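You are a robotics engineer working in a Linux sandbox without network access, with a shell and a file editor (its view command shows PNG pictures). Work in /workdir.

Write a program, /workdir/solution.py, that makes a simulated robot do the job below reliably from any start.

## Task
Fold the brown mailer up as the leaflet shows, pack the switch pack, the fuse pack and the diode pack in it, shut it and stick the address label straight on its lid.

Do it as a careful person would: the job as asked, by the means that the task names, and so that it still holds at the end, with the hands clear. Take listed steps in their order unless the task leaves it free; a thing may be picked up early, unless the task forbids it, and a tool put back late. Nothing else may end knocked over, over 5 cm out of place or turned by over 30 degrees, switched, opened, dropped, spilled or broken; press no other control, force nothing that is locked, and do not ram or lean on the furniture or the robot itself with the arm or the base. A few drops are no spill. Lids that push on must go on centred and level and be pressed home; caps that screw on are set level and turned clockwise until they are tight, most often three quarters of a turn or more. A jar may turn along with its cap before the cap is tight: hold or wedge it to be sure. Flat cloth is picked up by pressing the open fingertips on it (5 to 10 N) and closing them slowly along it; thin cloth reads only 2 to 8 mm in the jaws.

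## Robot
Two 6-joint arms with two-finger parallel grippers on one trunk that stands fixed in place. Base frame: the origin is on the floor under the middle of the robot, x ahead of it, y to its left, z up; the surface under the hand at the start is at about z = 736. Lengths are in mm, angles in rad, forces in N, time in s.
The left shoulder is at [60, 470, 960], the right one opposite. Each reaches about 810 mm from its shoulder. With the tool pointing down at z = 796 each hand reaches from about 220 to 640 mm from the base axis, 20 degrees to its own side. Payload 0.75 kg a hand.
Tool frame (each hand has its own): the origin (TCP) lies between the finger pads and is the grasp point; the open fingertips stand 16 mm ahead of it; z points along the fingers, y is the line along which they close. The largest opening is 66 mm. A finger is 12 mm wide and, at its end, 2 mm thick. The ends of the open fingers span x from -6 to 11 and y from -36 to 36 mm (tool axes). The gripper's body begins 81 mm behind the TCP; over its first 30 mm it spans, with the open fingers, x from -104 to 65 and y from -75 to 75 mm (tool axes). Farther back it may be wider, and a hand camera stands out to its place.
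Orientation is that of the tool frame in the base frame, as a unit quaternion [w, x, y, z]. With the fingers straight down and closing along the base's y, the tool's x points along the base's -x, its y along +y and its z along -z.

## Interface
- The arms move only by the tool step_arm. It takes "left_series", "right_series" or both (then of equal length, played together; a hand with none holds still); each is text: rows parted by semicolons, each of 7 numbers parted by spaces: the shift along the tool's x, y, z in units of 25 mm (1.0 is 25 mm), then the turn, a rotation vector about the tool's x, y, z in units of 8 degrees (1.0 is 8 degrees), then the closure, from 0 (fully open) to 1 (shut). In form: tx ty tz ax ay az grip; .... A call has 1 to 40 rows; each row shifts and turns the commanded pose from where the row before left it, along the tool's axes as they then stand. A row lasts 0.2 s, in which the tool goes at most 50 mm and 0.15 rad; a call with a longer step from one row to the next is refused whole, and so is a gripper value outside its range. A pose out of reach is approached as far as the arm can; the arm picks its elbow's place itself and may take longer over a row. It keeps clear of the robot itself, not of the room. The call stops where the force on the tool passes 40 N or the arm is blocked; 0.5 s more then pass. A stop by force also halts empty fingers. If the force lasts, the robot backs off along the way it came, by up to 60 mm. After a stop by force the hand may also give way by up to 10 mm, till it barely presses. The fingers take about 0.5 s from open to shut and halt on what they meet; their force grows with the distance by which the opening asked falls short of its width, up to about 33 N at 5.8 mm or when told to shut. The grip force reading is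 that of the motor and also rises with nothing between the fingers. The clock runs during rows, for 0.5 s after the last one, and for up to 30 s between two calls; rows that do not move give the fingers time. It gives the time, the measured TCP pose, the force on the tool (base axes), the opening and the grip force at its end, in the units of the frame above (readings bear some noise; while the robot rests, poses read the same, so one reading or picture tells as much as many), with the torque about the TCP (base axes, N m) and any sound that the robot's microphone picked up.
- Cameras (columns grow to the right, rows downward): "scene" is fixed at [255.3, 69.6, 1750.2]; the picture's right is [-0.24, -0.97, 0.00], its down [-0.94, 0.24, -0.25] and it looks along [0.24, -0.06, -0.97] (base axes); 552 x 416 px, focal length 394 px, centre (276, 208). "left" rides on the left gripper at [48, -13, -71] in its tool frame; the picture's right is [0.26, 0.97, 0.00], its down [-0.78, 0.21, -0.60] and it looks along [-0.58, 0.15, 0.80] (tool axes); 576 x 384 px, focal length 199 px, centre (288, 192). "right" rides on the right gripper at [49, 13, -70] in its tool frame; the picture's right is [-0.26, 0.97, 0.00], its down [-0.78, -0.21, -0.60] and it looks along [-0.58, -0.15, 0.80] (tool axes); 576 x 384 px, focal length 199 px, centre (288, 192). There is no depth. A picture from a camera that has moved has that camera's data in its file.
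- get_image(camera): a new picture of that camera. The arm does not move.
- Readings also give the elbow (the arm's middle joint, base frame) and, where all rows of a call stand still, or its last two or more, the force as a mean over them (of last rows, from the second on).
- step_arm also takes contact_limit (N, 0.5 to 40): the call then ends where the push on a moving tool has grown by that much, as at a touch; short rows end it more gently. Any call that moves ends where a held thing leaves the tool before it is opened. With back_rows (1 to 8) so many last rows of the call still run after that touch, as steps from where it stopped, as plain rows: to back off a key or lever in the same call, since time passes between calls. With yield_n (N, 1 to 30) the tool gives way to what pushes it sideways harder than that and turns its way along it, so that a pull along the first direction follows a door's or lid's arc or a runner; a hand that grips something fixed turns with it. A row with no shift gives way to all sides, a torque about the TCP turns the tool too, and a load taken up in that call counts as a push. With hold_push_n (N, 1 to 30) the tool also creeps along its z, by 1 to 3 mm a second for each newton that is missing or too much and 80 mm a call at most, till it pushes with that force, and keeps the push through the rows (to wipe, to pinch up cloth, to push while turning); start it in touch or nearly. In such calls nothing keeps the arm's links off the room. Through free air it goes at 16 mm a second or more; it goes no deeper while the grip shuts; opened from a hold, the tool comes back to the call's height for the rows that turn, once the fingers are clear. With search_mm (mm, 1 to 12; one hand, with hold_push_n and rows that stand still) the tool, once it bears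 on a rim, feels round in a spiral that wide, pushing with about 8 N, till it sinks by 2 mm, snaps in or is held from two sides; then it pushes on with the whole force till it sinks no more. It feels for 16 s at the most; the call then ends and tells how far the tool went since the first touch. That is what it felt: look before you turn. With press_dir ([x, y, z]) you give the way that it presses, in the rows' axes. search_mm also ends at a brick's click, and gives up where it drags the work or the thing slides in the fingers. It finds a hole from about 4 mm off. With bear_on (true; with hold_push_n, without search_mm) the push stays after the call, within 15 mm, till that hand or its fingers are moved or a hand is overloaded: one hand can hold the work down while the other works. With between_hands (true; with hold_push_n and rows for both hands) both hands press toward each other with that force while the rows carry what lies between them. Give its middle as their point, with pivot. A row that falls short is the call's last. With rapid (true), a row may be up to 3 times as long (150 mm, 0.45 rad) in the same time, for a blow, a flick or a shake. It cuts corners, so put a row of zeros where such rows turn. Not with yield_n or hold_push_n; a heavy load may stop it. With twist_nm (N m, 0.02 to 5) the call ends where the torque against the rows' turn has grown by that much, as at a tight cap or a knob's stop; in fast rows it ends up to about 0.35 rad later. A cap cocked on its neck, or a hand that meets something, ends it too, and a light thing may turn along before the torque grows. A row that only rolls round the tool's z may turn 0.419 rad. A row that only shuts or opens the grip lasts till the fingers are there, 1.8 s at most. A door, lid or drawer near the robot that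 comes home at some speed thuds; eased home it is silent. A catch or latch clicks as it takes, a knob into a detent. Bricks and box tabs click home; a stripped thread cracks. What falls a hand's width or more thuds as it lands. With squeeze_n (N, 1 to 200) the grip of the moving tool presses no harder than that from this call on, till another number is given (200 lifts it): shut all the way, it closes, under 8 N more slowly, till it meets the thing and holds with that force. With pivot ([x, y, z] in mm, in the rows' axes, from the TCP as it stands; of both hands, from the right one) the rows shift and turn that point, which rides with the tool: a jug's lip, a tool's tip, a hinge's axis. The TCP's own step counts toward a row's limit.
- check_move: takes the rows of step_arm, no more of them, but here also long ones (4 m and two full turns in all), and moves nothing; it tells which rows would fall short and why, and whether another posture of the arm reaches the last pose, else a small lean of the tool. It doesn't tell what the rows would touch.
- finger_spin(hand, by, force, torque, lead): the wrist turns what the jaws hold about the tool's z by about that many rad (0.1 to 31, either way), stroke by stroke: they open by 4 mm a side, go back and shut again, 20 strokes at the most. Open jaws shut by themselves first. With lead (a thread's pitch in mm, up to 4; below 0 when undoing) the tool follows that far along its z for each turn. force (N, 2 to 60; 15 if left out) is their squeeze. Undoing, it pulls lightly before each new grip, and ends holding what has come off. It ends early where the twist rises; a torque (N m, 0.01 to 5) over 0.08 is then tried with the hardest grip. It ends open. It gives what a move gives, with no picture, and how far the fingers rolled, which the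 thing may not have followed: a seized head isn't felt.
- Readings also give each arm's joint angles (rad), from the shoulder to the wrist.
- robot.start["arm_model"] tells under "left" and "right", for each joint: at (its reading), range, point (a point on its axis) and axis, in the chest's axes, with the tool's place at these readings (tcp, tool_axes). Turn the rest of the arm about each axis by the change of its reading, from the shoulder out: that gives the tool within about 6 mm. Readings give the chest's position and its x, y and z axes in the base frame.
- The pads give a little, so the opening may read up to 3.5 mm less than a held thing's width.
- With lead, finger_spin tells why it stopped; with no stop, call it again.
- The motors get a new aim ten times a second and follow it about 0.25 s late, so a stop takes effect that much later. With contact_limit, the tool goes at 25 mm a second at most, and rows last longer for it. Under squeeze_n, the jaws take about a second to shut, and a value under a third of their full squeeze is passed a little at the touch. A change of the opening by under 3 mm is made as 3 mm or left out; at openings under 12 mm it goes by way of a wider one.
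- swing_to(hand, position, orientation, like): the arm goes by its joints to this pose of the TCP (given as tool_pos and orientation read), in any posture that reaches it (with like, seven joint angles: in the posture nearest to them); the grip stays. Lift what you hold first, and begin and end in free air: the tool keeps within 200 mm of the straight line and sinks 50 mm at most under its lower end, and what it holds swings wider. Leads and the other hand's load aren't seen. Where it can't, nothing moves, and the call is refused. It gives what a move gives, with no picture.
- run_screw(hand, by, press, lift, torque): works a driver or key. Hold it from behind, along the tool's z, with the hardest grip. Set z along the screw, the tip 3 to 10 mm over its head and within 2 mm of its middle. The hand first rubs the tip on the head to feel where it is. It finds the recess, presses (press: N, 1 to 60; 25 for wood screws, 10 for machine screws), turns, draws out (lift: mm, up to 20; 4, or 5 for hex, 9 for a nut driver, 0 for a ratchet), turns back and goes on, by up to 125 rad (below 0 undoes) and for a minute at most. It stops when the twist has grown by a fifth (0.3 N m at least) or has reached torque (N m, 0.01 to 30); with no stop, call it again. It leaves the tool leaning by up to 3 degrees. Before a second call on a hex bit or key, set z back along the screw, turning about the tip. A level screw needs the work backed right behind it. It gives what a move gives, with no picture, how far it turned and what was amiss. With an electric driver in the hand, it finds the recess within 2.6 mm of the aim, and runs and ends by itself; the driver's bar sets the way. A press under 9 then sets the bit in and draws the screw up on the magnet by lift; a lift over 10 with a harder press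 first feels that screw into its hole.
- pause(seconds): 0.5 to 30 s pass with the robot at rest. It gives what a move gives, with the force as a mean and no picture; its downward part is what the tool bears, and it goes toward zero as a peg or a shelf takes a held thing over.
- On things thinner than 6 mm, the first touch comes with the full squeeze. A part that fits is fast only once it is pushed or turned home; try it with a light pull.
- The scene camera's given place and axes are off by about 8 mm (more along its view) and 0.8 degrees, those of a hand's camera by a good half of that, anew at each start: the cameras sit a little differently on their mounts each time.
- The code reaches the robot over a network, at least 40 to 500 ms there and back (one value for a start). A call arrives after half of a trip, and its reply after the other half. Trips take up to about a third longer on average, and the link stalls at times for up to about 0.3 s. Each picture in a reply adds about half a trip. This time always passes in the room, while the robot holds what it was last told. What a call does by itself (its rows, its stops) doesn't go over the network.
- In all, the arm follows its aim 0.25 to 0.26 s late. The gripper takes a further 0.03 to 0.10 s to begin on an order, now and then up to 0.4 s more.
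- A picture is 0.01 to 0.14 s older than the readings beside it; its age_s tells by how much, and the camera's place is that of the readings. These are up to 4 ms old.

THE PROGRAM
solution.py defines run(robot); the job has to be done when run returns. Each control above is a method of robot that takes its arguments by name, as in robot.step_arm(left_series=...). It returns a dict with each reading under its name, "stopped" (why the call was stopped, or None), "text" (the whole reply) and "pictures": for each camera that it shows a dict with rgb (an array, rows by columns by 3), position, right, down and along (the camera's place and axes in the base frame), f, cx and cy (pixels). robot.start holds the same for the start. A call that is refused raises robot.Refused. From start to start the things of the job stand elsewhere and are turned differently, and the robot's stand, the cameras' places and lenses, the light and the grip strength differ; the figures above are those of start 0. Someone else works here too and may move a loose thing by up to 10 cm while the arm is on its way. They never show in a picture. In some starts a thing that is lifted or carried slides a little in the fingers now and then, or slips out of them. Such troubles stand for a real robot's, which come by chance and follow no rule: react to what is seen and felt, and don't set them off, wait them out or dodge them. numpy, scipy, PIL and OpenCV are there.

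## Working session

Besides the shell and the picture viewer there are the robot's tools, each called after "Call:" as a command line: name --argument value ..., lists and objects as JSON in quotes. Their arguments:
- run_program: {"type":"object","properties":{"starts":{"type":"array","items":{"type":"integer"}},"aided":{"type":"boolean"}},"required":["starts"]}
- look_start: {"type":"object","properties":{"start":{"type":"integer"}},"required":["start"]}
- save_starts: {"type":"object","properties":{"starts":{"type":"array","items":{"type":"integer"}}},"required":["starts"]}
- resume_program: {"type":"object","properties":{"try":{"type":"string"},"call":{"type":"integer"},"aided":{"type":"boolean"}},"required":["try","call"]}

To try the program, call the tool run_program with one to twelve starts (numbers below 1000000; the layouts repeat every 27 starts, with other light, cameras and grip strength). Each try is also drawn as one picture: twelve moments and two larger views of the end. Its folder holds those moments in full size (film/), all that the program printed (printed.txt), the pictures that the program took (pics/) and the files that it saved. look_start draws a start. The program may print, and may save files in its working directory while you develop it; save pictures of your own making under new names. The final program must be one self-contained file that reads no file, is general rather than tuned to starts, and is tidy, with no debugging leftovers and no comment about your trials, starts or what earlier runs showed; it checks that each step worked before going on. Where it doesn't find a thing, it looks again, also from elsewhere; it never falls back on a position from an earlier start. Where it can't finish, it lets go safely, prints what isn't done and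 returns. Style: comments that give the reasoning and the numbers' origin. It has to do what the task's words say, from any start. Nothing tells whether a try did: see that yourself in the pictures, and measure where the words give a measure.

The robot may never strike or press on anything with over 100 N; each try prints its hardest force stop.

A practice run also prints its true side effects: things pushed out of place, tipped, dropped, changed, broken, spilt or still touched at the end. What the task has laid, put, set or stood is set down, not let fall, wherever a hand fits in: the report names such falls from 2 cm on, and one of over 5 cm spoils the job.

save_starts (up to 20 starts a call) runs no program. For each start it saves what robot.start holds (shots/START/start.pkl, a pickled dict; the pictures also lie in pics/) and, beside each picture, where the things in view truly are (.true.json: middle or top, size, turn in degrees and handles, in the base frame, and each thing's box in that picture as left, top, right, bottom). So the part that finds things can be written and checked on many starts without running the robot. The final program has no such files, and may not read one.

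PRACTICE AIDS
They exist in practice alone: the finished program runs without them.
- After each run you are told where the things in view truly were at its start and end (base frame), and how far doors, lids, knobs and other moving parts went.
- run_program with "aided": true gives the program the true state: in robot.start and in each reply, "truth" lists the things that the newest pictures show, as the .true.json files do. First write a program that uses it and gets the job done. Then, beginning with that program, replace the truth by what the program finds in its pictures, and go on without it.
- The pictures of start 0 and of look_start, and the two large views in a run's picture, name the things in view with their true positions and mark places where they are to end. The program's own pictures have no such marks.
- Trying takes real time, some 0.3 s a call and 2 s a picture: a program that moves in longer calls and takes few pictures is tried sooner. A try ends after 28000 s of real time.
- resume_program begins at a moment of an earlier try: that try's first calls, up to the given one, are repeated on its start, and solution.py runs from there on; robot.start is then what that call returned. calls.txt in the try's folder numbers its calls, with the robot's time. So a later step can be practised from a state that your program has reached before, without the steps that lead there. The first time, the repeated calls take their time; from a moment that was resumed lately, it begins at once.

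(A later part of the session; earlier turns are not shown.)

```bash
cd /workdir && cat dev/replay.py; echo ------; cat dev/hooks.py; echo -----; cat dev/aid.py; echo ----; cat dev/x_job.py; echo; awk '$2>1290' runs/169_start231/calls.txt | awk '{printf "%s:%s:%s ", $1,$2,substr($4,1,3)}'; echo; ls runs/169_start231/pics | grep png | tail -50 | tr '\n' ' '; echo; echo;  awk '$2>1280 && $2<1560' runs/169_start232/calls.txt | awk '{printf "%s:%s:%s ", $1,$2,substr($4,1,3)}'; echo; ls runs/169_start232/pics | grep png | tail -90 | tr '\n' ' '; nproc
```

```text
"""offline bench fed with the pictures of a run: b=bench(state); feed(b,run,n) sets the arms for the look at picture n"""
import sys,os,gzip,pickle,json,glob; sys.path.insert(0,'/workdir'); from lib import *; import lib
from PIL import Image
def bench(f):
    st=pickle.load(gzip.open(f'/workdir/runs/{f}.gz')); b=Job.__new__(Job); b.rig=Rig.__new__(Rig); b.rig.left,b.rig.right=b.rig.arms=[Arm.__new__(Arm) for _ in range(2)]
    for a,d in zip(b.rig.arms,st['arms']): a.__dict__.update(d)
    b.rig.__dict__.update(st['rig']); b.mailer=Mailer(st['pose'],st['angles']); b.room=Room.__new__(Room); b.room.__dict__.update(st['room']); b.__dict__.update(st['rest']); return b
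def feed(b,run,n):
    P={}
    for k in range(n,n+3):
        g=glob.glob(f'/workdir/runs/{run}/pics/{k:03d}_*.png')
        if not g: break
        c=g[0][:-4].split('_')[-1]
        if c in P: break
        P[c]=dict(json.load(open(g[0][:-4]+'.json')),rgb=np.array(Image.open(g[0]).convert('RGB')))
    b.rig.robot=type('R',(),{'get_image':staticmethod(lambda camera:{'pictures':P})})
    arms=[a for a in b.rig.arms if a.name in P]
    for a in arms:
        t=camera_pose(P[a.name])@inverse(a.nominal_mount); a.reply=dict(a.reply,**{a.name+'_tool_pos':t[:3,3],a.name+'_orientation':np.roll(Rotation.from_matrix(t[:3,:3]).as_quat(),1)})
    return arms
def show(m): return f'({m.pose[0,3]:.0f},{m.pose[1,3]:.0f})/{yaw_of(m.pose):.0f} '+' '.join(f"{''.join(w[0] for w in k.split())}{v:.0f}" for k,v in m.angles.items() if abs(v)>4)
------
# ---- development hooks (not part of the final program) ----
import pickle, time, os, sys, traceback, json
np.set_printoptions(suppress=True, linewidth=220, precision=1)
SHORT={'bottom':'tip','front wall':'F','back wall':'B','right front ear':'RFe','right back ear':'RBe','left front ear':'LFe','left back ear':'LBe','right outer wall':'Ro','right wall top':'Rt','right inner wall':'Ri','left outer wall':'Lo','left wall top':'Lt','left inner wall':'Li','lid':'lid','right wing':'Rw','left wing':'Lw','tuck':'tuck'}
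def tname(n): return 'brown mailer '+{'tuck':'tuck flap','right wing':'right lid wing','left wing':'left lid wing'}.get(n,n)
def astr(A): return ' '.join(f'{SHORT[k]}{v:.0f}' for k,v in A.items() if k in SHORT and abs(v)>1.5)
B=None
class Spy:
    def __init__(s,robot,n=0):
        s.r=robot; s.start=robot.start; s.Refused=robot.Refused; s.n=n; s.truth={}; s.fresh={}; s.f=open('log.txt','w',buffering=1); s.pk=open('log.pkl','wb'); s.t=0; s.t0=time.time(); s.note(robot.start)
        global SPY; SPY=s
    def note(s,r):
        s.fresh={t['name']:t for t in r.get('truth') or []}; s.truth.update(s.fresh); s.t=r.get('time',s.t)
    def __getattr__(s,k):
        if k.startswith('__'): raise AttributeError(k)
        def call(**kw):
            r=getattr(s.r,k)(**kw); s.n+=1; s.note(r)
            e={a:b for a,b in r.items() if a!='pictures'}; e.update(n=s.n,call=k,camera=kw.get('camera'),cmd=B and {a.name:(a.sent,a.q,a.sense,a.push,a.zero,a.trim,a.foot,a.mount) for a in B.rig.arms},mailer=B and B.mailer and (B.mailer.pose,B.mailer.angles),true=(s.truth.get('brown mailer'),s.angles()))
            pickle.dump(e,s.pk); s.pk.flush()
            if r.get('stopped'): log('STOP',r['stopped'][11:50])
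            for l in r.get('text','').split('\n'):
                if 'heard' in l or 'short' in l: INFO.append(l[:40].replace('heard: ','')+str(s.n))
            return r
        return call
    def angles(s):
        A={n:s.truth[tname(n)]['now'] for n in NAMES if tname(n) in s.truth}; t=s.truth.get('brown mailer',{}).get('tilt',0)
        return dict(A,bottom=t*(t>12))
    def tstr(s):
        m=s.truth.get('brown mailer')
        return (f"M{[int(v) for v in m['centre']]}/{m['yaw']:.0f}/{m['tilt']:.0f} " if m else '')+astr(s.angles())
def log(*a): print(SPY.n,f'{SPY.t:.0f}s',*a,file=SPY.f)
def save(b,tag):
    rig=b.rig
    st=dict(n=SPY.n,truth=SPY.truth,arms=[dict(a.__dict__,load=a.load and (a.load.name,tuple(a.load.grip),a.load.width,a.load.origin)) for a in rig.arms],rig={k:v for k,v in rig.__dict__.items() if k not in('robot','left','right','arms')},
            pose=b.mailer.pose,angles=b.mailer.angles,room=b.room.__dict__,rest={k:v for k,v in b.__dict__.items() if k not in('rig','mailer','room','cramped')})
    import gzip; pickle.dump(st,gzip.open(f'state_{SPY.n}.gz','wb',1)); log('SAVED',tag)
def load(b):
    """resume: find the saved state whose readings equal robot.start"""
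    import gzip,glob
    me=os.getcwd().split('_')[-1]
    for f in [os.environ['STATE']] if 'STATE' in os.environ else [f for f in open('/workdir/dev/resume.txt').read().split() if f.split('/')[0].split('_')[-1]==me]:
        st=pickle.load(gzip.open(f'/workdir/runs/{f}.gz' if '/' in f else f'/workdir/mock/{f}.gz'))
        if all(norm(np.subtract(st['arms'][0]['reply'][k],SPY.start[k]))<3 for k in('left_tool_pos','right_tool_pos')) and abs(st['arms'][0]['reply']['time']-SPY.start['time'])<10: break
    else: raise SystemExit('no state matches')
    SPY.n=st['n']; SPY.truth={**st['truth'],**SPY.truth}
    for a,d in zip(b.rig.arms,st['arms']): a.habits=np.zeros((2,6)); a.load=None; a.__dict__.update(d); a.load=a.load and Load(a.load[0],Ways(*a.load[1]),a.load[2],a.load[-1])
    b.rig.clicks=0; b.cramped=None; b.put_aside={}; b.rig.squeeze=200; b.delivered=set(); b.centred=False; b.label=None; b.latched=set(); b.wanted=None; b.cleared=st['angles']['back wall']>5; b.tries=Counter(); b.attempted={}; b.rig.__dict__.update(st['rig']); b.mailer=Mailer(st['pose'],st['angles']); b.room=Room.__new__(Room); b.room.__dict__.update(st['room']); b.__dict__.update(st['rest'])
    if 'things' not in st['rest']: b.things=dict(b.packs,label=b.label); del b.packs; b.label=None
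    b.room.put_packs(b.things,b.wanted)
def ps(p): return f'({p[0,3]:.1f},{p[1,3]:.1f})/{yaw_of(p):.1f}'
def wstr(p):
    w=p.stroke.ways; a=w.axes[p.way]; z=-a[:3,2]; az=heading(z); el=np.degrees(np.arcsin(np.clip(z[2],-1,1))); r=-yaw_of(inverse(leaning(az,el,0))@a)%360
    return f'{p.arm.name[0].upper()}@{w.spot[p.way].round().astype(int).tolist()} az{az:.0f} el{el:.0f} r{r:.0f} f{w.follow[p.way]}'.replace(', ',',')
def tipm(b,arm,finger=0,gap=OPEN): return apply(inverse(b.mailer.pose)@arm.tool(),fingertip(finger,gap))
def fm(b,arm): return rotate(inverse(b.mailer.pose),arm.reading('wrist_force')).round()
def trace(cls,name,show):
    f=getattr(cls,name)
    def g(self,*a,**k):
        r=f(self,*a,**k); t=show(self,r,*a,**k)
        if t: log(name,t)
        return r
    setattr(cls,name,g)
trace(Packer,'carry_over',lambda b,r,n,s,e:INFO.append(f"{n[0]}{s.anchor[:2,3].astype(int).tolist()}>{e.anchor[:2,3].astype(int).tolist()}".replace(' ','')))
trace(Packer,'draw_out',lambda b,r,*a:INFO.append(f'draw{SPY.n}'))
def _room(b,f=Job.make_room):
    INFO[:]=[]
    try: f(b)
    finally: log('FOLD room',*INFO)
Job.make_room=_room
-----
def errs(b):
    if not SPY.truth: return ''
    T=SPY.angles(); M=b.mailer.angles; f=lambda A,n:A.get(n,0)+(A.get(PANELS[n].parent,0) if 'inner' in n else 0)
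    e=' '.join(f'{SHORT[n]}{f(M,n)-f(T,n):+.0f}' for n in NAMES if 'top' not in n and abs(f(M,n)-f(T,n))>8); m=SPY.truth['brown mailer']
    d=norm(b.mailer.corners('bottom').mean(0)[:2]-m['centre'][:2]); y=wrap(yaw_of(b.mailer.pose)-m['yaw'])
    return e+(f' d{d:.0f}/{y:.0f}' if d>11 or abs(y)>4 else '')
LAST=['']
def show_look(b,r,*a,**k):
    e=errs(b); key=re.sub(r'[-+0-9]','',e)
    if e and key!=LAST[0]: INFO.append(f'ERR{SPY.n}[{e}]')
    LAST[0]=key
    return f'{len(a)} fit{r:.0f} {ps(b.mailer.pose)} {astr(b.mailer.angles)} | {e}'
trace(Bench,'look',show_look)
trace(Bench,'fit_arms',lambda b,r,s:f'{len(s)} sightings')
trace(Handler,'drag',lambda b,r,parts,track:ps(track[-1]))
trace(Handler,'engage',lambda b,r,*a,**k:' '.join(map(wstr,r)))
def begin(robot,cls):
    global B
    if robot.start['time']>1:
        B=b=cls.__new__(cls); b.rig=Rig.__new__(Rig); b.rig.robot=Spy(robot); b.rig.left,b.rig.right=b.rig.arms=[Arm.__new__(Arm) for _ in range(2)]; load(b)
    else:
        B=b=cls(Spy(robot))
        b.set_up(); save(b,'cal')
    return b
def run(robot):
    try: main(robot)
    except Exception: log(' < '.join(f'{f.name}:{f.lineno}' for f in traceback.extract_tb(sys.exc_info()[2])[::-1]),repr(sys.exc_info()[1]))
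    raise SystemExit('test')
trace(Handler,'tow',lambda b,r,parts,track:wstr(parts[0])+ps(track[-1]))
def fine(name,rows=8):
    """log the true angles every few rows of this method"""
    f=getattr(Job,name)
    def g(b,*a,**k):
        global CALL_ROWS
        CALL_ROWS=rows; take=Rig.take; seen=[SPY.angles()]; o=[]
        def t(s,r):
            take(s,r); A=SPY.angles(); d={n:v for n,v in A.items() if abs(v-seen[0].get(n,0))>2.5}
            if d: seen[0].update(d); m=SPY.truth['brown mailer']; o.append(' '.join(f'{SHORT[k]}{v:.0f}' for k,v in d.items())+(f" T{m['tilt']:.0f}" if m['tilt']>1.5 else ''))
        Rig.take=t
        try: return f(b,*a,**k)
        finally:
            CALL_ROWS=40; Rig.take=take
            if o: log(name,'|'.join(o))
    setattr(Job,name,g)
def _rec(b,*a,f=Job.recover):
    save(b,''); INFO[:]=[]; f(b,*a)
    if INFO: log('recover',*INFO)
Job.recover=_rec
def tpk(b,n):
    t=SPY.truth.get('address label' if n=='label' else n)
    return f"{apply(inverse(b.mailer.pose),t['centre']).round().astype(int).tolist()}/{wrap(t['yaw']-yaw_of(b.mailer.pose),180):.0f}/{t.get('tilt',0):.0f}".replace(' ','') if t else ''
INFO=[]
trace(Packer,'pick_up',lambda b,r,n,p:INFO.append(f"pick{SPY.n}{p.arm.name[0]}"))
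trace(Packer,'find',lambda b,r,n:INFO.append(f'seen{(inverse(b.mailer.pose)@r)[:2,3].round().astype(int).tolist()}/{wrap(yaw_of(inverse(b.mailer.pose)@r),180):.0f} {tpk(b,n)}'))
_fold=Job.fold; _deliver=Job.deliver; _perform=Job.perform
def fold(b,step,f):
    ang=lambda:SPY.angles() if SPY.truth else b.mailer.angles
    save(b,''); A=ang(); n=SPY.n; INFO[:]=[]
    try: _fold(b,step,f)
    finally: log('FOLD',n,step.name.replace('the ','').replace('fold ','').replace('right','R').replace('left','L'),*INFO,'>',' '.join(f'{SHORT[k]}{v:.0f}' for k,v in ang().items() if abs(v-A.get(k,0))>5))
def perform(b,*a):
    save(b,''); INFO.append(f'@{SPY.n}'); _perform(b,*a)
def deliver(b,n):
    save(b,''); k=SPY.n; INFO[:]=[]
    try: _deliver(b,n)
    finally: log('DELIVER',k,n,*INFO)
def lay(b,f=Job.lay_label):
    save(b,''); k=SPY.n; INFO[:]=[]
    try: f(b)
    finally: log('DELIVER',k,'label',*INFO,b.label is not None and f'seen{b.label[:2,3].round().astype(int).tolist()}/{wrap(yaw_of(b.label),180):.0f}',tpk(b,'label'))
def dab(b,f=Job.dab_label):
    save(b,''); k=SPY.n; INFO[:]=[]
    try: f(b)
    finally: log('DELIVER',k,'dab',*INFO)
def centre(b,f=Job.centre_packs):
    save(b,''); k=SPY.n; INFO[:]=[]
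    try: f(b)
    finally: log('DELIVER',k,'centre',*INFO)
Job.centre_packs=centre
Job.lay_label=lay; Job.dab_label=dab
trace(Packer,'apply_label',lambda b,r,*p:INFO.append(' '.join(map(wstr,p))))
Job.fold=fold; Job.deliver=deliver; Job.perform=perform
trace(Handler,'drag',lambda b,r,parts,track:INFO.append('dD'[len(parts)-1]))
trace(Handler,'tow',lambda b,r,parts,track:INFO.append('t'))
def print(*a,file=None):
    import builtins
    builtins.print(*a,file=file) if file or not str(a[:1]).startswith("('While") else log('SETBACK',str(a[0]).split(': ',1)[-1].split('(')[0])
trace(Stations,'best_for',lambda s,r,*a:'none' if r is None else ps(s.poses[r]))
trace(Handler,'slide',lambda b,r,t:'' if r else 'no hold')
----
def main(robot):
    b=begin(robot,Job); b.work(); b.finish(); log('DONE',f'{time.time()-SPY.t0:.0f}s real')

666:1291.0:ste 667:1292.3:ste 668:1294.9:ste 669:1296.9:ste 670:1311.3:ste 671:1313.5:ste 672:1313.6:get 673:1313.9:get 674:1314.3:get 675:1315.8:ste 676:1317.0:ste 677:1318.0:ste 678:1319.8:ste 679:1322.3:ste 680:1328.3:ste 681:1329.5:ste 682:1330.5:ste 683:1331.8:ste 684:1332.8:ste 685:1333.8:ste 686:1334.7:ste 687:1335.7:ste 688:1337.3:ste 689:1338.2:ste 690:1341.2:ste 691:1343.2:ste 692:1349.2:ste 693:1349.2:get 694:1354.2:ste 695:1354.4:get 696:1354.5:get 697:1363.3:ste 698:1363.3:get 699:1363.4:get 700:1364.9:ste 701:1365.9:ste 702:1367.3:ste 703:1368.2:ste 704:1369.8:ste 705:1370.8:ste 706:1372.2:ste 707:1372.2:get 708:1372.3:get 709:1374.6:ste 710:1374.7:get 711:1374.7:get 712:1381.1:ste 713:1381.2:get 714:1381.5:get 715:1381.7:get 716:1385.8:ste 717:1385.8:get 718:1385.9:get 719:1408.8:ste 720:1412.0:ste 721:1412.0:get 722:1412.4:get 723:1412.6:get 724:1416.9:ste 725:1416.9:get 726:1417.0:get 727:1431.8:ste 728:1431.8:get 729:1432.2:get 730:1432.4:get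 731:1436.6:ste 732:1436.6:get 733:1436.7:get 734:1446.1:ste 735:1446.2:get 736:1450.1:ste 737:1450.1:get 738:1450.2:get 739:1456.0:ste 740:1456.0:get 741:1459.7:ste 742:1459.7:get 743:1459.8:get 
641_left.png 644_scene.png 645_right.png 650_scene.png 651_right.png 653_scene.png 654_right.png 662_scene.png 663_right.png 665_scene.png 666_right.png 667_left.png 673_scene.png 674_right.png 685_scene.png 686_left.png 687_right.png 698_scene.png 699_right.png 700_scene.png 719_scene.png 721_scene.png 722_left.png 724_scene.png 725_left.png 733_scene.png 734_left.png 736_scene.png 737_left.png 739_scene.png 740_scene.png 741_scene.png 743_scene.png 744_left.png 747_scene.png 748_scene.png 749_scene.png 751_scene.png 752_left.png 754_scene.png 755_scene.png 756_scene.png 758_scene.png 759_left.png 761_scene.png 763_scene.png 764_left.png 766_scene.png 768_scene.png 769_left.png 

562:1280.2:get 563:1280.9:get 564:1291.5:ste 565:1292.0:get 566:1293.8:ste 567:1295.8:ste 568:1297.6:ste 569:1301.9:ste 570:1304.1:ste 571:1308.5:ste 572:1308.9:get 573:1309.6:get 574:1311.7:ste 575:1313.8:ste 576:1316.0:ste 577:1319.9:ste 578:1320.4:get 579:1331.0:ste 580:1331.5:get 581:1332.1:get 582:1334.2:ste 583:1336.3:ste 584:1342.5:ste 585:1346.1:ste 586:1346.6:get 587:1347.3:get 588:1355.0:ste 589:1356.5:ste 590:1358.2:ste 591:1359.6:ste 592:1361.5:ste 593:1362.9:ste 594:1366.1:ste 595:1368.4:ste 596:1372.8:ste 597:1373.3:get 598:1379.8:ste 599:1381.3:ste 600:1382.7:ste 601:1384.4:ste 602:1385.8:ste 603:1387.7:ste 604:1389.0:ste 605:1392.0:ste 606:1394.4:ste 607:1398.8:ste 608:1399.2:get 609:1406.0:ste 610:1407.6:ste 611:1409.4:ste 612:1410.7:ste 613:1412.7:ste 614:1414.0:ste 615:1417.0:ste 616:1419.3:ste 617:1423.7:ste 618:1424.2:get 619:1425.2:get 620:1426.2:get 621:1428.3:ste 622:1428.7:get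 623:1435.8:ste 624:1437.4:ste 625:1439.1:ste 626:1440.5:ste 627:1442.4:ste 628:1443.8:ste 629:1446.8:ste 630:1449.1:ste 631:1453.5:ste 632:1454.0:get 633:1464.1:ste 634:1464.5:get 635:1465.2:get 636:1467.3:ste 637:1469.5:ste 638:1473.9:ste 639:1477.0:ste 640:1477.5:get 641:1478.1:get 642:1486.1:ste 643:1487.6:ste 644:1489.4:ste 645:1490.8:ste 646:1492.7:ste 647:1494.0:ste 648:1497.0:ste 649:1499.4:ste 650:1504.6:ste 651:1505.0:get 652:1512.0:ste 653:1513.5:ste 654:1515.3:ste 655:1516.6:ste 656:1517.9:ste 657:1519.9:ste 658:1521.2:ste 659:1524.1:ste 660:1526.5:ste 661:1530.9:ste 662:1531.3:get 663:1532.3:get 664:1533.2:get 665:1535.3:ste 666:1535.7:get 667:1542.6:ste 668:1544.1:ste 669:1545.5:ste 670:1547.2:ste 671:1548.5:ste 672:1549.9:ste 673:1551.2:ste 674:1553.2:ste 675:1554.5:ste 676:1557.5:ste 677:1559.8:ste 
476_scene.png 477_left.png 479_scene.png 480_left.png 481_right.png 486_scene.png 487_left.png 497_scene.png 498_right.png 499_left.png 501_scene.png 502_right.png 503_left.png 509_scene.png 510_right.png 522_scene.png 523_left.png 524_right.png 526_scene.png 527_right.png 528_left.png 533_scene.png 534_right.png 544_scene.png 545_left.png 546_right.png 548_scene.png 549_right.png 550_left.png 556_scene.png 557_right.png 566_scene.png 567_left.png 568_right.png 570_scene.png 571_right.png 572_left.png 577_scene.png 578_right.png 589_scene.png 590_left.png 591_right.png 593_left.png 600_scene.png 601_left.png 606_left.png 608_scene.png 609_right.png 614_scene.png 615_right.png 625_scene.png 636_scene.png 646_scene.png 647_left.png 648_right.png 650_scene.png 660_scene.png 662_scene.png 663_right.png 668_scene.png 669_right.png 679_scene.png 690_scene.png 691_left.png 692_right.png 694_scene.png 707_scene.png 718_scene.png 728_scene.png 729_left.png 730_right.png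 732_scene.png 742_scene.png 754_scene.png 764_scene.png 765_left.png 766_right.png 768_scene.png 779_scene.png 789_scene.png 800_scene.png 801_left.png 802_right.png 804_scene.png 815_scene.png 825_scene.png 838_scene.png 839_left.png 840_right.png 842_scene.png 2
```

```bash
cd /workdir && cat > /tmp/sh.py <<'E'
import sys
from PIL import Image, ImageDraw
d,out,cols,*names=sys.argv[1:]; cols=int(cols)
W,H=480,360
o=Image.new('RGB',(W*cols,H*((len(names)+cols-1)//cols)))
for i,n in enumerate(names):
    im=Image.open(f'runs/{d}/pics/{n}.png').convert('RGB').resize((W,H))
    ImageDraw.Draw(im).text((5,5),n,fill=(255,255,0)); o.paste(im,((i%cols)*W,(i//cols)*H))
o.save(out)
E
python3 /tmp/sh.py 169_start231 v/a.png 3 685_scene 700_scene 719_scene 721_scene 722_left 724_scene 725_left 733_scene 734_left 736_scene 737_left 739_scene; cat src/75_packing.py
```

```text
# ---------------------------------------------------------------------------
# The packs and the label
# ---------------------------------------------------------------------------
# A grip is the tool's pose in the frame of a thing, which lies in the middle
# of its top.  Grips take the place of the axes in a stroke's ways.

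TRAY = Mailer().bent({name: 90 for name in NAMES if 'wall' in name or 'ear' in name})
NOWHERE = Mailer(shift(1e4 * X))  # for strokes that are not told in the mailer's frame
# The packs go in side by side, in this order, and close together, as the lid's wings need the room at both ends.
# For each: the x at which it enters, the x at which it ends, and how far above the floor it is let go.
# No finger fits between two packs, so the tips stay just above the neighbour's top.
PACK_PLACES = {'switch pack': (-32, -32, 3), 'fuse pack': (14, -1, 8), 'diode pack': (41, 39, 8)}
WING_GAP = 66  # the lid's wings come down no nearer to the middle than this
# Where the leaflet has the label, on the outside of the lid.
LABEL_PLACE = turn(X, 180, (0, 82, 0)) @ shift(18 * X)
LABEL_SLOPE = 13  # of the hand that takes the label; any flatter, and it would meet the table


def grips(spots, azimuths, elevations, rolls):
    ways = all_ways(spots, azimuths, elevations, rolls)
    return ways._replace(axes=placed(ways.axes, TIP, ways.spot), finger=np.where(ways.axes[:, 2, 1] > 0, -1, 1))


def pack_grips():
    """Across the pack, leaning along it: in the box the hand has to lean away from the lid."""
    return grips([(x, 0, -7) for x in (-14, -7, 0, 7, 14)], (0, 180), (67, 71, 75, 79, 83), [0])


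def any_grips():
    """Across the pack, leaning far along it or a little to its side."""
    ways = grips([(0, 0, -10)], range(0, 360, 90), (55, 65, 75, 85), range(0, 360, 90))
    return some(ways, abs(ways.axes[:, 1, 1]) > 0.95)


def label_grips():
    """On the edge that overhangs the feeder."""
    ways = grips([(x, -14, 0) for x in (-26, 0, 26)], np.arange(-150, -29, 15), [LABEL_SLOPE], (90, 270))
    return some(ways, abs(ways.spot[:, 0] + 34 * ways.axes[:, 0, 2]) < 13)


def height_of(name):
    return PACK_HEIGHT if name in PACKS else LABEL_HEIGHT


def width_of(name):
    return PACKS[name][1] if name in PACKS else 0.0


def taking(name, ways, toll=None):
    """Pick a thing up.  This is told in a frame on the table under it.  The label is drawn off its feeder forward."""
    width, pose = width_of(name), shift(height_of(name) * Z)
    away = 10 * Z if name in PACKS else 14 * Z - 12 * Y

    def keys_for(shape, ways):
        around = Key(pose @ ways.axes, width + 22, shape, speed=30)
        held = around._replace(gap=max(width - 8, 0), wait=1.4)
        clear = held._replace(tool=shift(away) @ held.tool, wait=0.0)
        return [backed_off(around, 55, 5), backed_off(around, 18, 0), around, held, clear, backed_off(clear, 0, 40)]

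    return Stroke(NOWHERE, ways._replace(cost=np.zeros(len(ways.cost))), keys_for, picking=True, toll=toll)


def pack_place(name):
    return lying(PACK_PLACES[name][1], 4, CARD + PACK_HEIGHT, 90)


def either_way(ways):
    """Each grip twice: follow is by how much the thing is turned where it ends."""
    turns = np.repeat([0, 180], len(ways.cost))
    return some(ways, np.tile(np.arange(len(ways.cost)), 2))._replace(follow=turns, cost=np.zeros(len(turns)))


def stow_pack(name, ways, toll):
    """Lower a pack into the box and move it to its place, which pushes its neighbour along."""
    width, (entry, end, hover) = width_of(name), PACK_PLACES[name]
    walls = [f'{side} {part}' for side in SIDES for part in ('wall top', 'inner wall')]

    def keys_for(shape, ways):
        def key(x):
            # The fingers widen upward, so near a wall the hand has to lean away from it.
            lean = turn(Y, -1.5 * np.sign(x) * max(abs(x) + width / 2 - 50, 0))
            pose = shift([x, 4, CARD + PACK_HEIGHT + hover]) @ lean @ turn(Z, 90 + ways.follow)
            return Key(pose @ ways.axes, width - 8, shape, walls, 20)

        entered, down = key(entry), key(end)
        free = down._replace(gap=width + 6, wait=0.8)
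        return [backed_off(entered, 45, 45 - hover), backed_off(entered, 0, 22 - hover), entered, down, free,
                backed_off(free, 0, 20)._replace(speed=40), backed_off(free, 45, 45)._replace(gap=OPEN)]

    return Task([Stroke(TRAY, either_way(ways), keys_for, toll=toll)])


def nudge_pack(pose, by):
    """Slide a pack toward the middle of the box, by a fingertip on its trailing half: there it cannot roll it over."""
    inward = -np.sign(pose[0, 3]) * X

    def keys_for(shape, ways):
        on = Key(touching(ways.axes, 1, 0, ways.spot, -Z), 0, shape, speed=12, push=-7 * Z, wait=0.2)
        slid = on._replace(tool=shift(by * inward) @ on.tool, push=on.push + 3 * inward, wait=0.6)
        return [backed_off(on, 45, 45), backed_off(on, 0, 6), on, slid, backed_off(slid, 0, 8),
                backed_off(slid, 45, 45)]

    ways = all_ways([pose[:3, 3] - 8 * inward], ALL_ROUND[::2], (60, 70, 80), ALL_ROUND[::3])
    return Task([Stroke(TRAY, ways, keys_for), holding_top(TRAY, ())])


def stick_label(shape, ways, toll):
    """Lay the label on the lid, far edge first, so steeply that the lower finger clears the box.  The other
    hand presses the far half on.  Then the fingers that hold it let go and slide out."""
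    def keys_for(shape, ways):
        held = ways.axes @ turn(X, LABEL_SLOPE * ways.finger, TIP)
        # Held aslant, the label bends partly along the fingertips' edge, which turns it by a degree or so.
        place = shape.frame['lid'] @ LABEL_PLACE @ turn(Z, ways.follow - 1.5 * held[:, 0, 2])
        tip = apply(held, TIP) * LEVEL
        length = LABEL[1] / 2 - tip[:, 1:2]
        # The far edge is kept level: a label that lands on a corner twists as it is flattened.
        tilt = np.degrees(np.arcsin(sind(27) / np.maximum(held[:, 1, 2], 0.65)))
        # The hand swings down about that edge.  It gives some slack, as a pull would turn the label in the fingers.
        tips = [tip + (length * (1 - cosd(slope)) + slack) * Y + length * sind(slope) * Z
                for slope, slack in zip(np.linspace(tilt[:, None] + 3, np.degrees(5 / length), 4), (0, 1, 2, 2.5))]
        arc = [Key(place @ placed(turn(X, -tilt) @ held, TIP, point), 0, shape, NAMES, 12) for point in tips]
        free = arc[-1]._replace(tool=arc[-1].tool @ shift(-7 * np.outer(ways.finger, Y)), gap=14.0, wait=0.4)
        out = free._replace(tool=shift(-30 * unit(free.tool[:, :3, 2] * LEVEL)) @ free.tool, wait=0.0)
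        return [backed_off(arc[0], 0, 32), backed_off(arc[0], 0, 12), *arc, free, out, backed_off(out, 50, 20)]

    ways, place = either_way(ways), shape.frame['lid'] @ LABEL_PLACE
    # Upside down the label is as straight, but it is better if it reads like the print on the lid.
    # A hand that holds it far aslant does not get as low.
    ways = ways._replace(spot=apply(place @ turn(Z, ways.follow) @ ways.axes, TIP),
                         cost=ways.follow / 60 + 25 * ways.axes[:, 0, 2] ** 8)
    spots = apply(place, [(x, y, 0) for x in (-22, 0, 22) for y in (-14, 14)])
    return Task([Stroke(shape, ways, keys_for, toll=toll), pressing(shape, spots, push=-15 * Z)],
                lambda held, pressed: np.where(abs(held - pressed)[..., 1] > 18, 0, np.inf))


def press_label(shape, pose):
    """Dab the label down all over; rubbing would drag the box along."""
    spots = apply(pose, [(x, y, 0) for x in (0, 14, 28, -14, -28) for y in (0, 16, -16)])

    def keys_for(shape, ways):
        dabs = [Key(touching(ways.axes, 1, 0, spot, -Z), 0, shape, speed=25, push=-9 * Z, wait=0.4) for spot in spots]
        hops = [key for dab in dabs for key in (backed_off(dab, 0, 8), dab, backed_off(dab, 0, 8))]
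        return [backed_off(dabs[0], 20, 25), *hops, backed_off(dabs[0], 60, 10)._replace(gap=OPEN)]

    return Task([Stroke(shape, all_ways(spots[:1], ALL_ROUND[::2], (54, 68, 80), UPPER_ROLLS), keys_for)])


def delivery(shape, name, ways, toll):
    return stow_pack(name, ways, toll) if name in PACKS else stick_label(shape, ways, toll)


def only(chosen):
    """A toll that leaves a stroke to one arm."""
    return lambda arm, ways, stations: 0 if arm is chosen else np.inf


def blocking(shape, stations, balls, margin=20):
    """By station and set of balls: inf where the mailer is in their way, else 0."""
    balls = moved_balls(inverse(stations)[:, None], balls.reshape(-1, 4)).reshape(len(stations), *balls.shape)
    return np.where((shape.distance(balls[..., :3]) - balls[..., 3]).min(-1) > margin, 0, np.inf)
```

View /workdir/v/a.png

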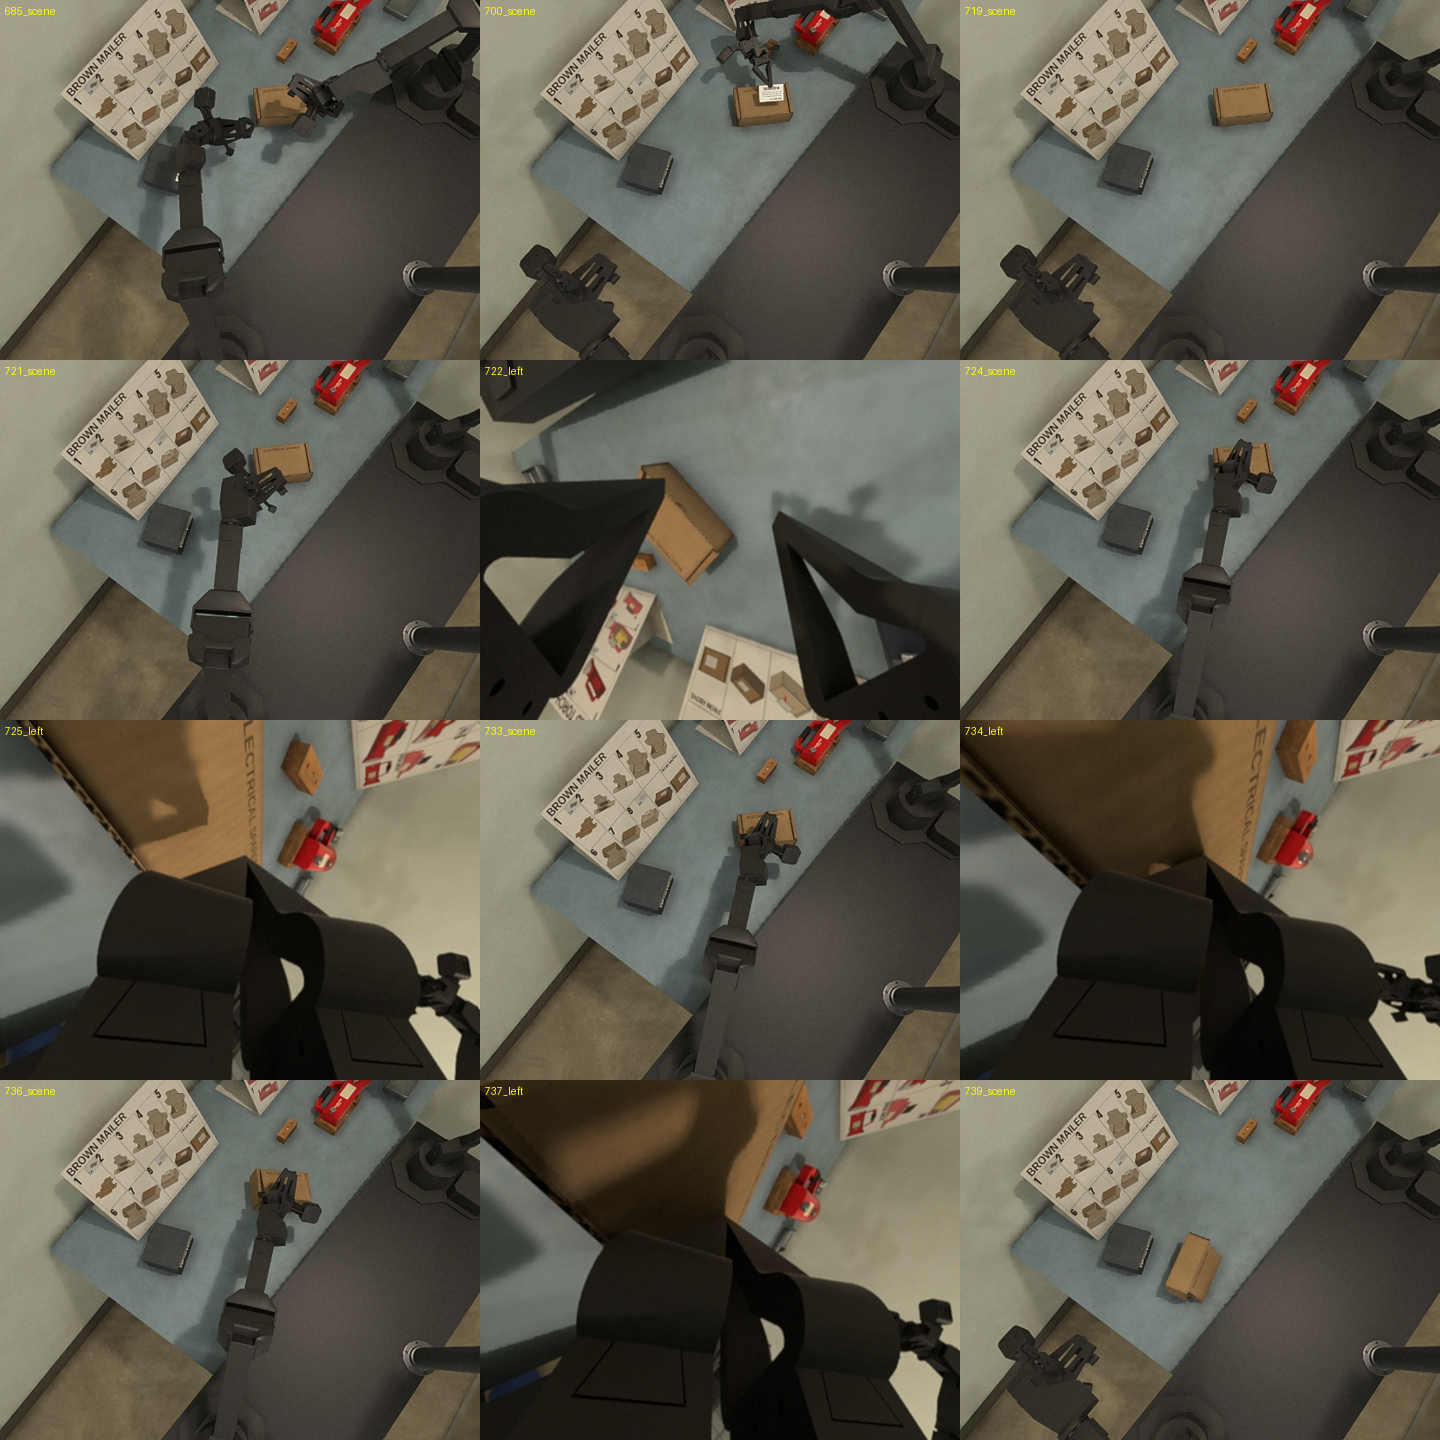

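```bash
cd /workdir && python3 /tmp/sh.py 169_start232 v/a.png 3 614_scene 625_scene 636_scene 646_scene 660_scene 679_scene; cat dev/x_rock.py dev/x_rec.py dev/x_early.py dev/x_cal.py | head -90; echo ----; cat dev/mock.py | head -70; ls runs | tail -50 | tr '\n' ' '
```

```text
def main(robot):
    b=begin(robot,Job)
    if '195' in os.getcwd():
        # test of the recovery: the first tow lets go of the blank too high
        tow=Job.tow; first=[1]
        def bad(b,parts,track):
            if not first: return tow(b,parts,track)
            first.pop(); (part,),rig=parts,b.rig; arm,keys=part.arm,b.keys(part); b.reach_in(part)
            tools=Stations.in_steps(track,14)@inverse(track[0])@keys[2].tool
            rig.move(b.path(part,keys[2:3]).by(4*Z,20).through(arm.solve(shift(4*Z)@tools)).by(22*Z,20).wait(0.8,gap=60).by(60*Z,40))
            b.mailer=b.mailer.at(track[-1])
        Job.tow=bad
    f=Job.fold
    def g(b,step,fo):
        if 'wing' in step.name or ('195' in os.getcwd() and 'ear' in step.name): 1/0
        f(b,step,fo)
    Job.fold=g
    b.work()
def main(robot):
    b=begin(robot,Job); b.recover(b.attempted); b.attempted={}; b.work(); b.finish(); log('DONE',f'{time.time()-SPY.t0:.0f}s real')
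def main(robot):
    b=begin(robot,Job)
    f=Job.fold
    def g(b,step,fo):
        if 'left' in step.name or ('195' in os.getcwd() and 'ear' in step.name): 1/0
        try: f(b,step,fo)
        except Setback as e:
            if 'no place' in str(e): save(b,''); log(e); 1/0
            raise
    Job.fold=g
    b.work()
def run(robot):
    b=Bench(Spy(robot)); rig=b.rig
    rig.move(*[Path(a).through(joint_line(a.q,PARKED)) for a in rig.arms])
    t=time.process_time(); log('scatter',b.calibrate(),time.process_time()-t); log(b.mailer.pose[:3,3],yaw_of(b.mailer.pose),SPY.tstr(),[SPY.truth[k]['foot_top_z'] for k in ('brown mailer','address label')])
    for a in rig.arms: log(a.zero*1000,twist_of(inverse(a.nominal_mount)@a.mount)*np.repeat([1000,1],3))
    save(b,'cal')
    raise SystemExit('test')
----
"""dry run of solution.py from a saved state, without physics or pictures: python3 dev/mock.py [state]"""
import sys,os,gzip,pickle; sys.path.insert(0,os.environ.get('SOLDIR','/workdir'))
os.makedirs('/tmp/mock',exist_ok=True); os.chdir('/tmp/mock')
import solution as S, numpy as np
f=sys.argv[1] if len(sys.argv)>1 else open('/workdir/dev/resume.txt').read().split()[0]
st=pickle.load(gzip.open(f'/workdir/runs/{f}.gz' if '/' in f else f'/workdir/mock/{f}.gz'))
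d='/tmp/mock/'+f.replace('/','_'); os.makedirs(d,exist_ok=True); os.chdir(d)
os.environ['STATE']=f
class R:
    start=st['arms'][0]['reply']; Refused=KeyError
def move(self,*paths,**k):
    for p in paths:
        if p.rows:
            for r in p.rows: p.arm.command(r)
    S.SPY.t+=.2*max([len(p.rows) for p in paths],default=0)+1; S.SPY.n+=1; self.clicks+=1
S.Rig.move=move; S.Rig.settle=lambda *a,**k:None; S.Rig.pause=lambda *a:None; S.Arm.joints=lambda s:s.q
def look(s,*a,guesses=(),**k):
    if guesses: s.mailer=guesses[0]
    s.room.put_packs(s.things,s.wanted); return 1
S.Bench.look=look; S.Rig.view=lambda *a:None; S.fit_label=lambda v,p:p; S.spot_closely=lambda v,n,c,g,*a,**k:(1,g); S.Arm.reading=lambda s,k:np.array(s.gap+8*(s.gap>0) if 'grip' in k else [0,0,0.]); S.MOCK=True; S.save=lambda *a:None
try: S.run(R)
except SystemExit: pass
print(open('log.txt').read(),end='')
import resource; open('log.txt','a').write(f'MEM {resource.getrusage(0).ru_maxrss//1000}\n') if 'DONE' in open('log.txt').read() else 0
157_start197 157_start198 157_start199 157_start200 158_start195 158_start198 159_start187 160_start187 161_start195 162_start195 163_start201 163_start202 163_start203 163_start204 163_start205 163_start206 163_start207 163_start208 163_start209 163_start210 163_start211 163_start212 164_start213 164_start214 164_start215 164_start216 164_start217 164_start218 164_start219 164_start220 164_start221 164_start222 164_start223 164_start224 165_start224 166_start224 167_start224 168_start224 169_start225 169_start226 169_start227 169_start228 169_start229 169_start230 169_start231 169_start232 169_start233 169_start234 169_start235 169_start236 
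```

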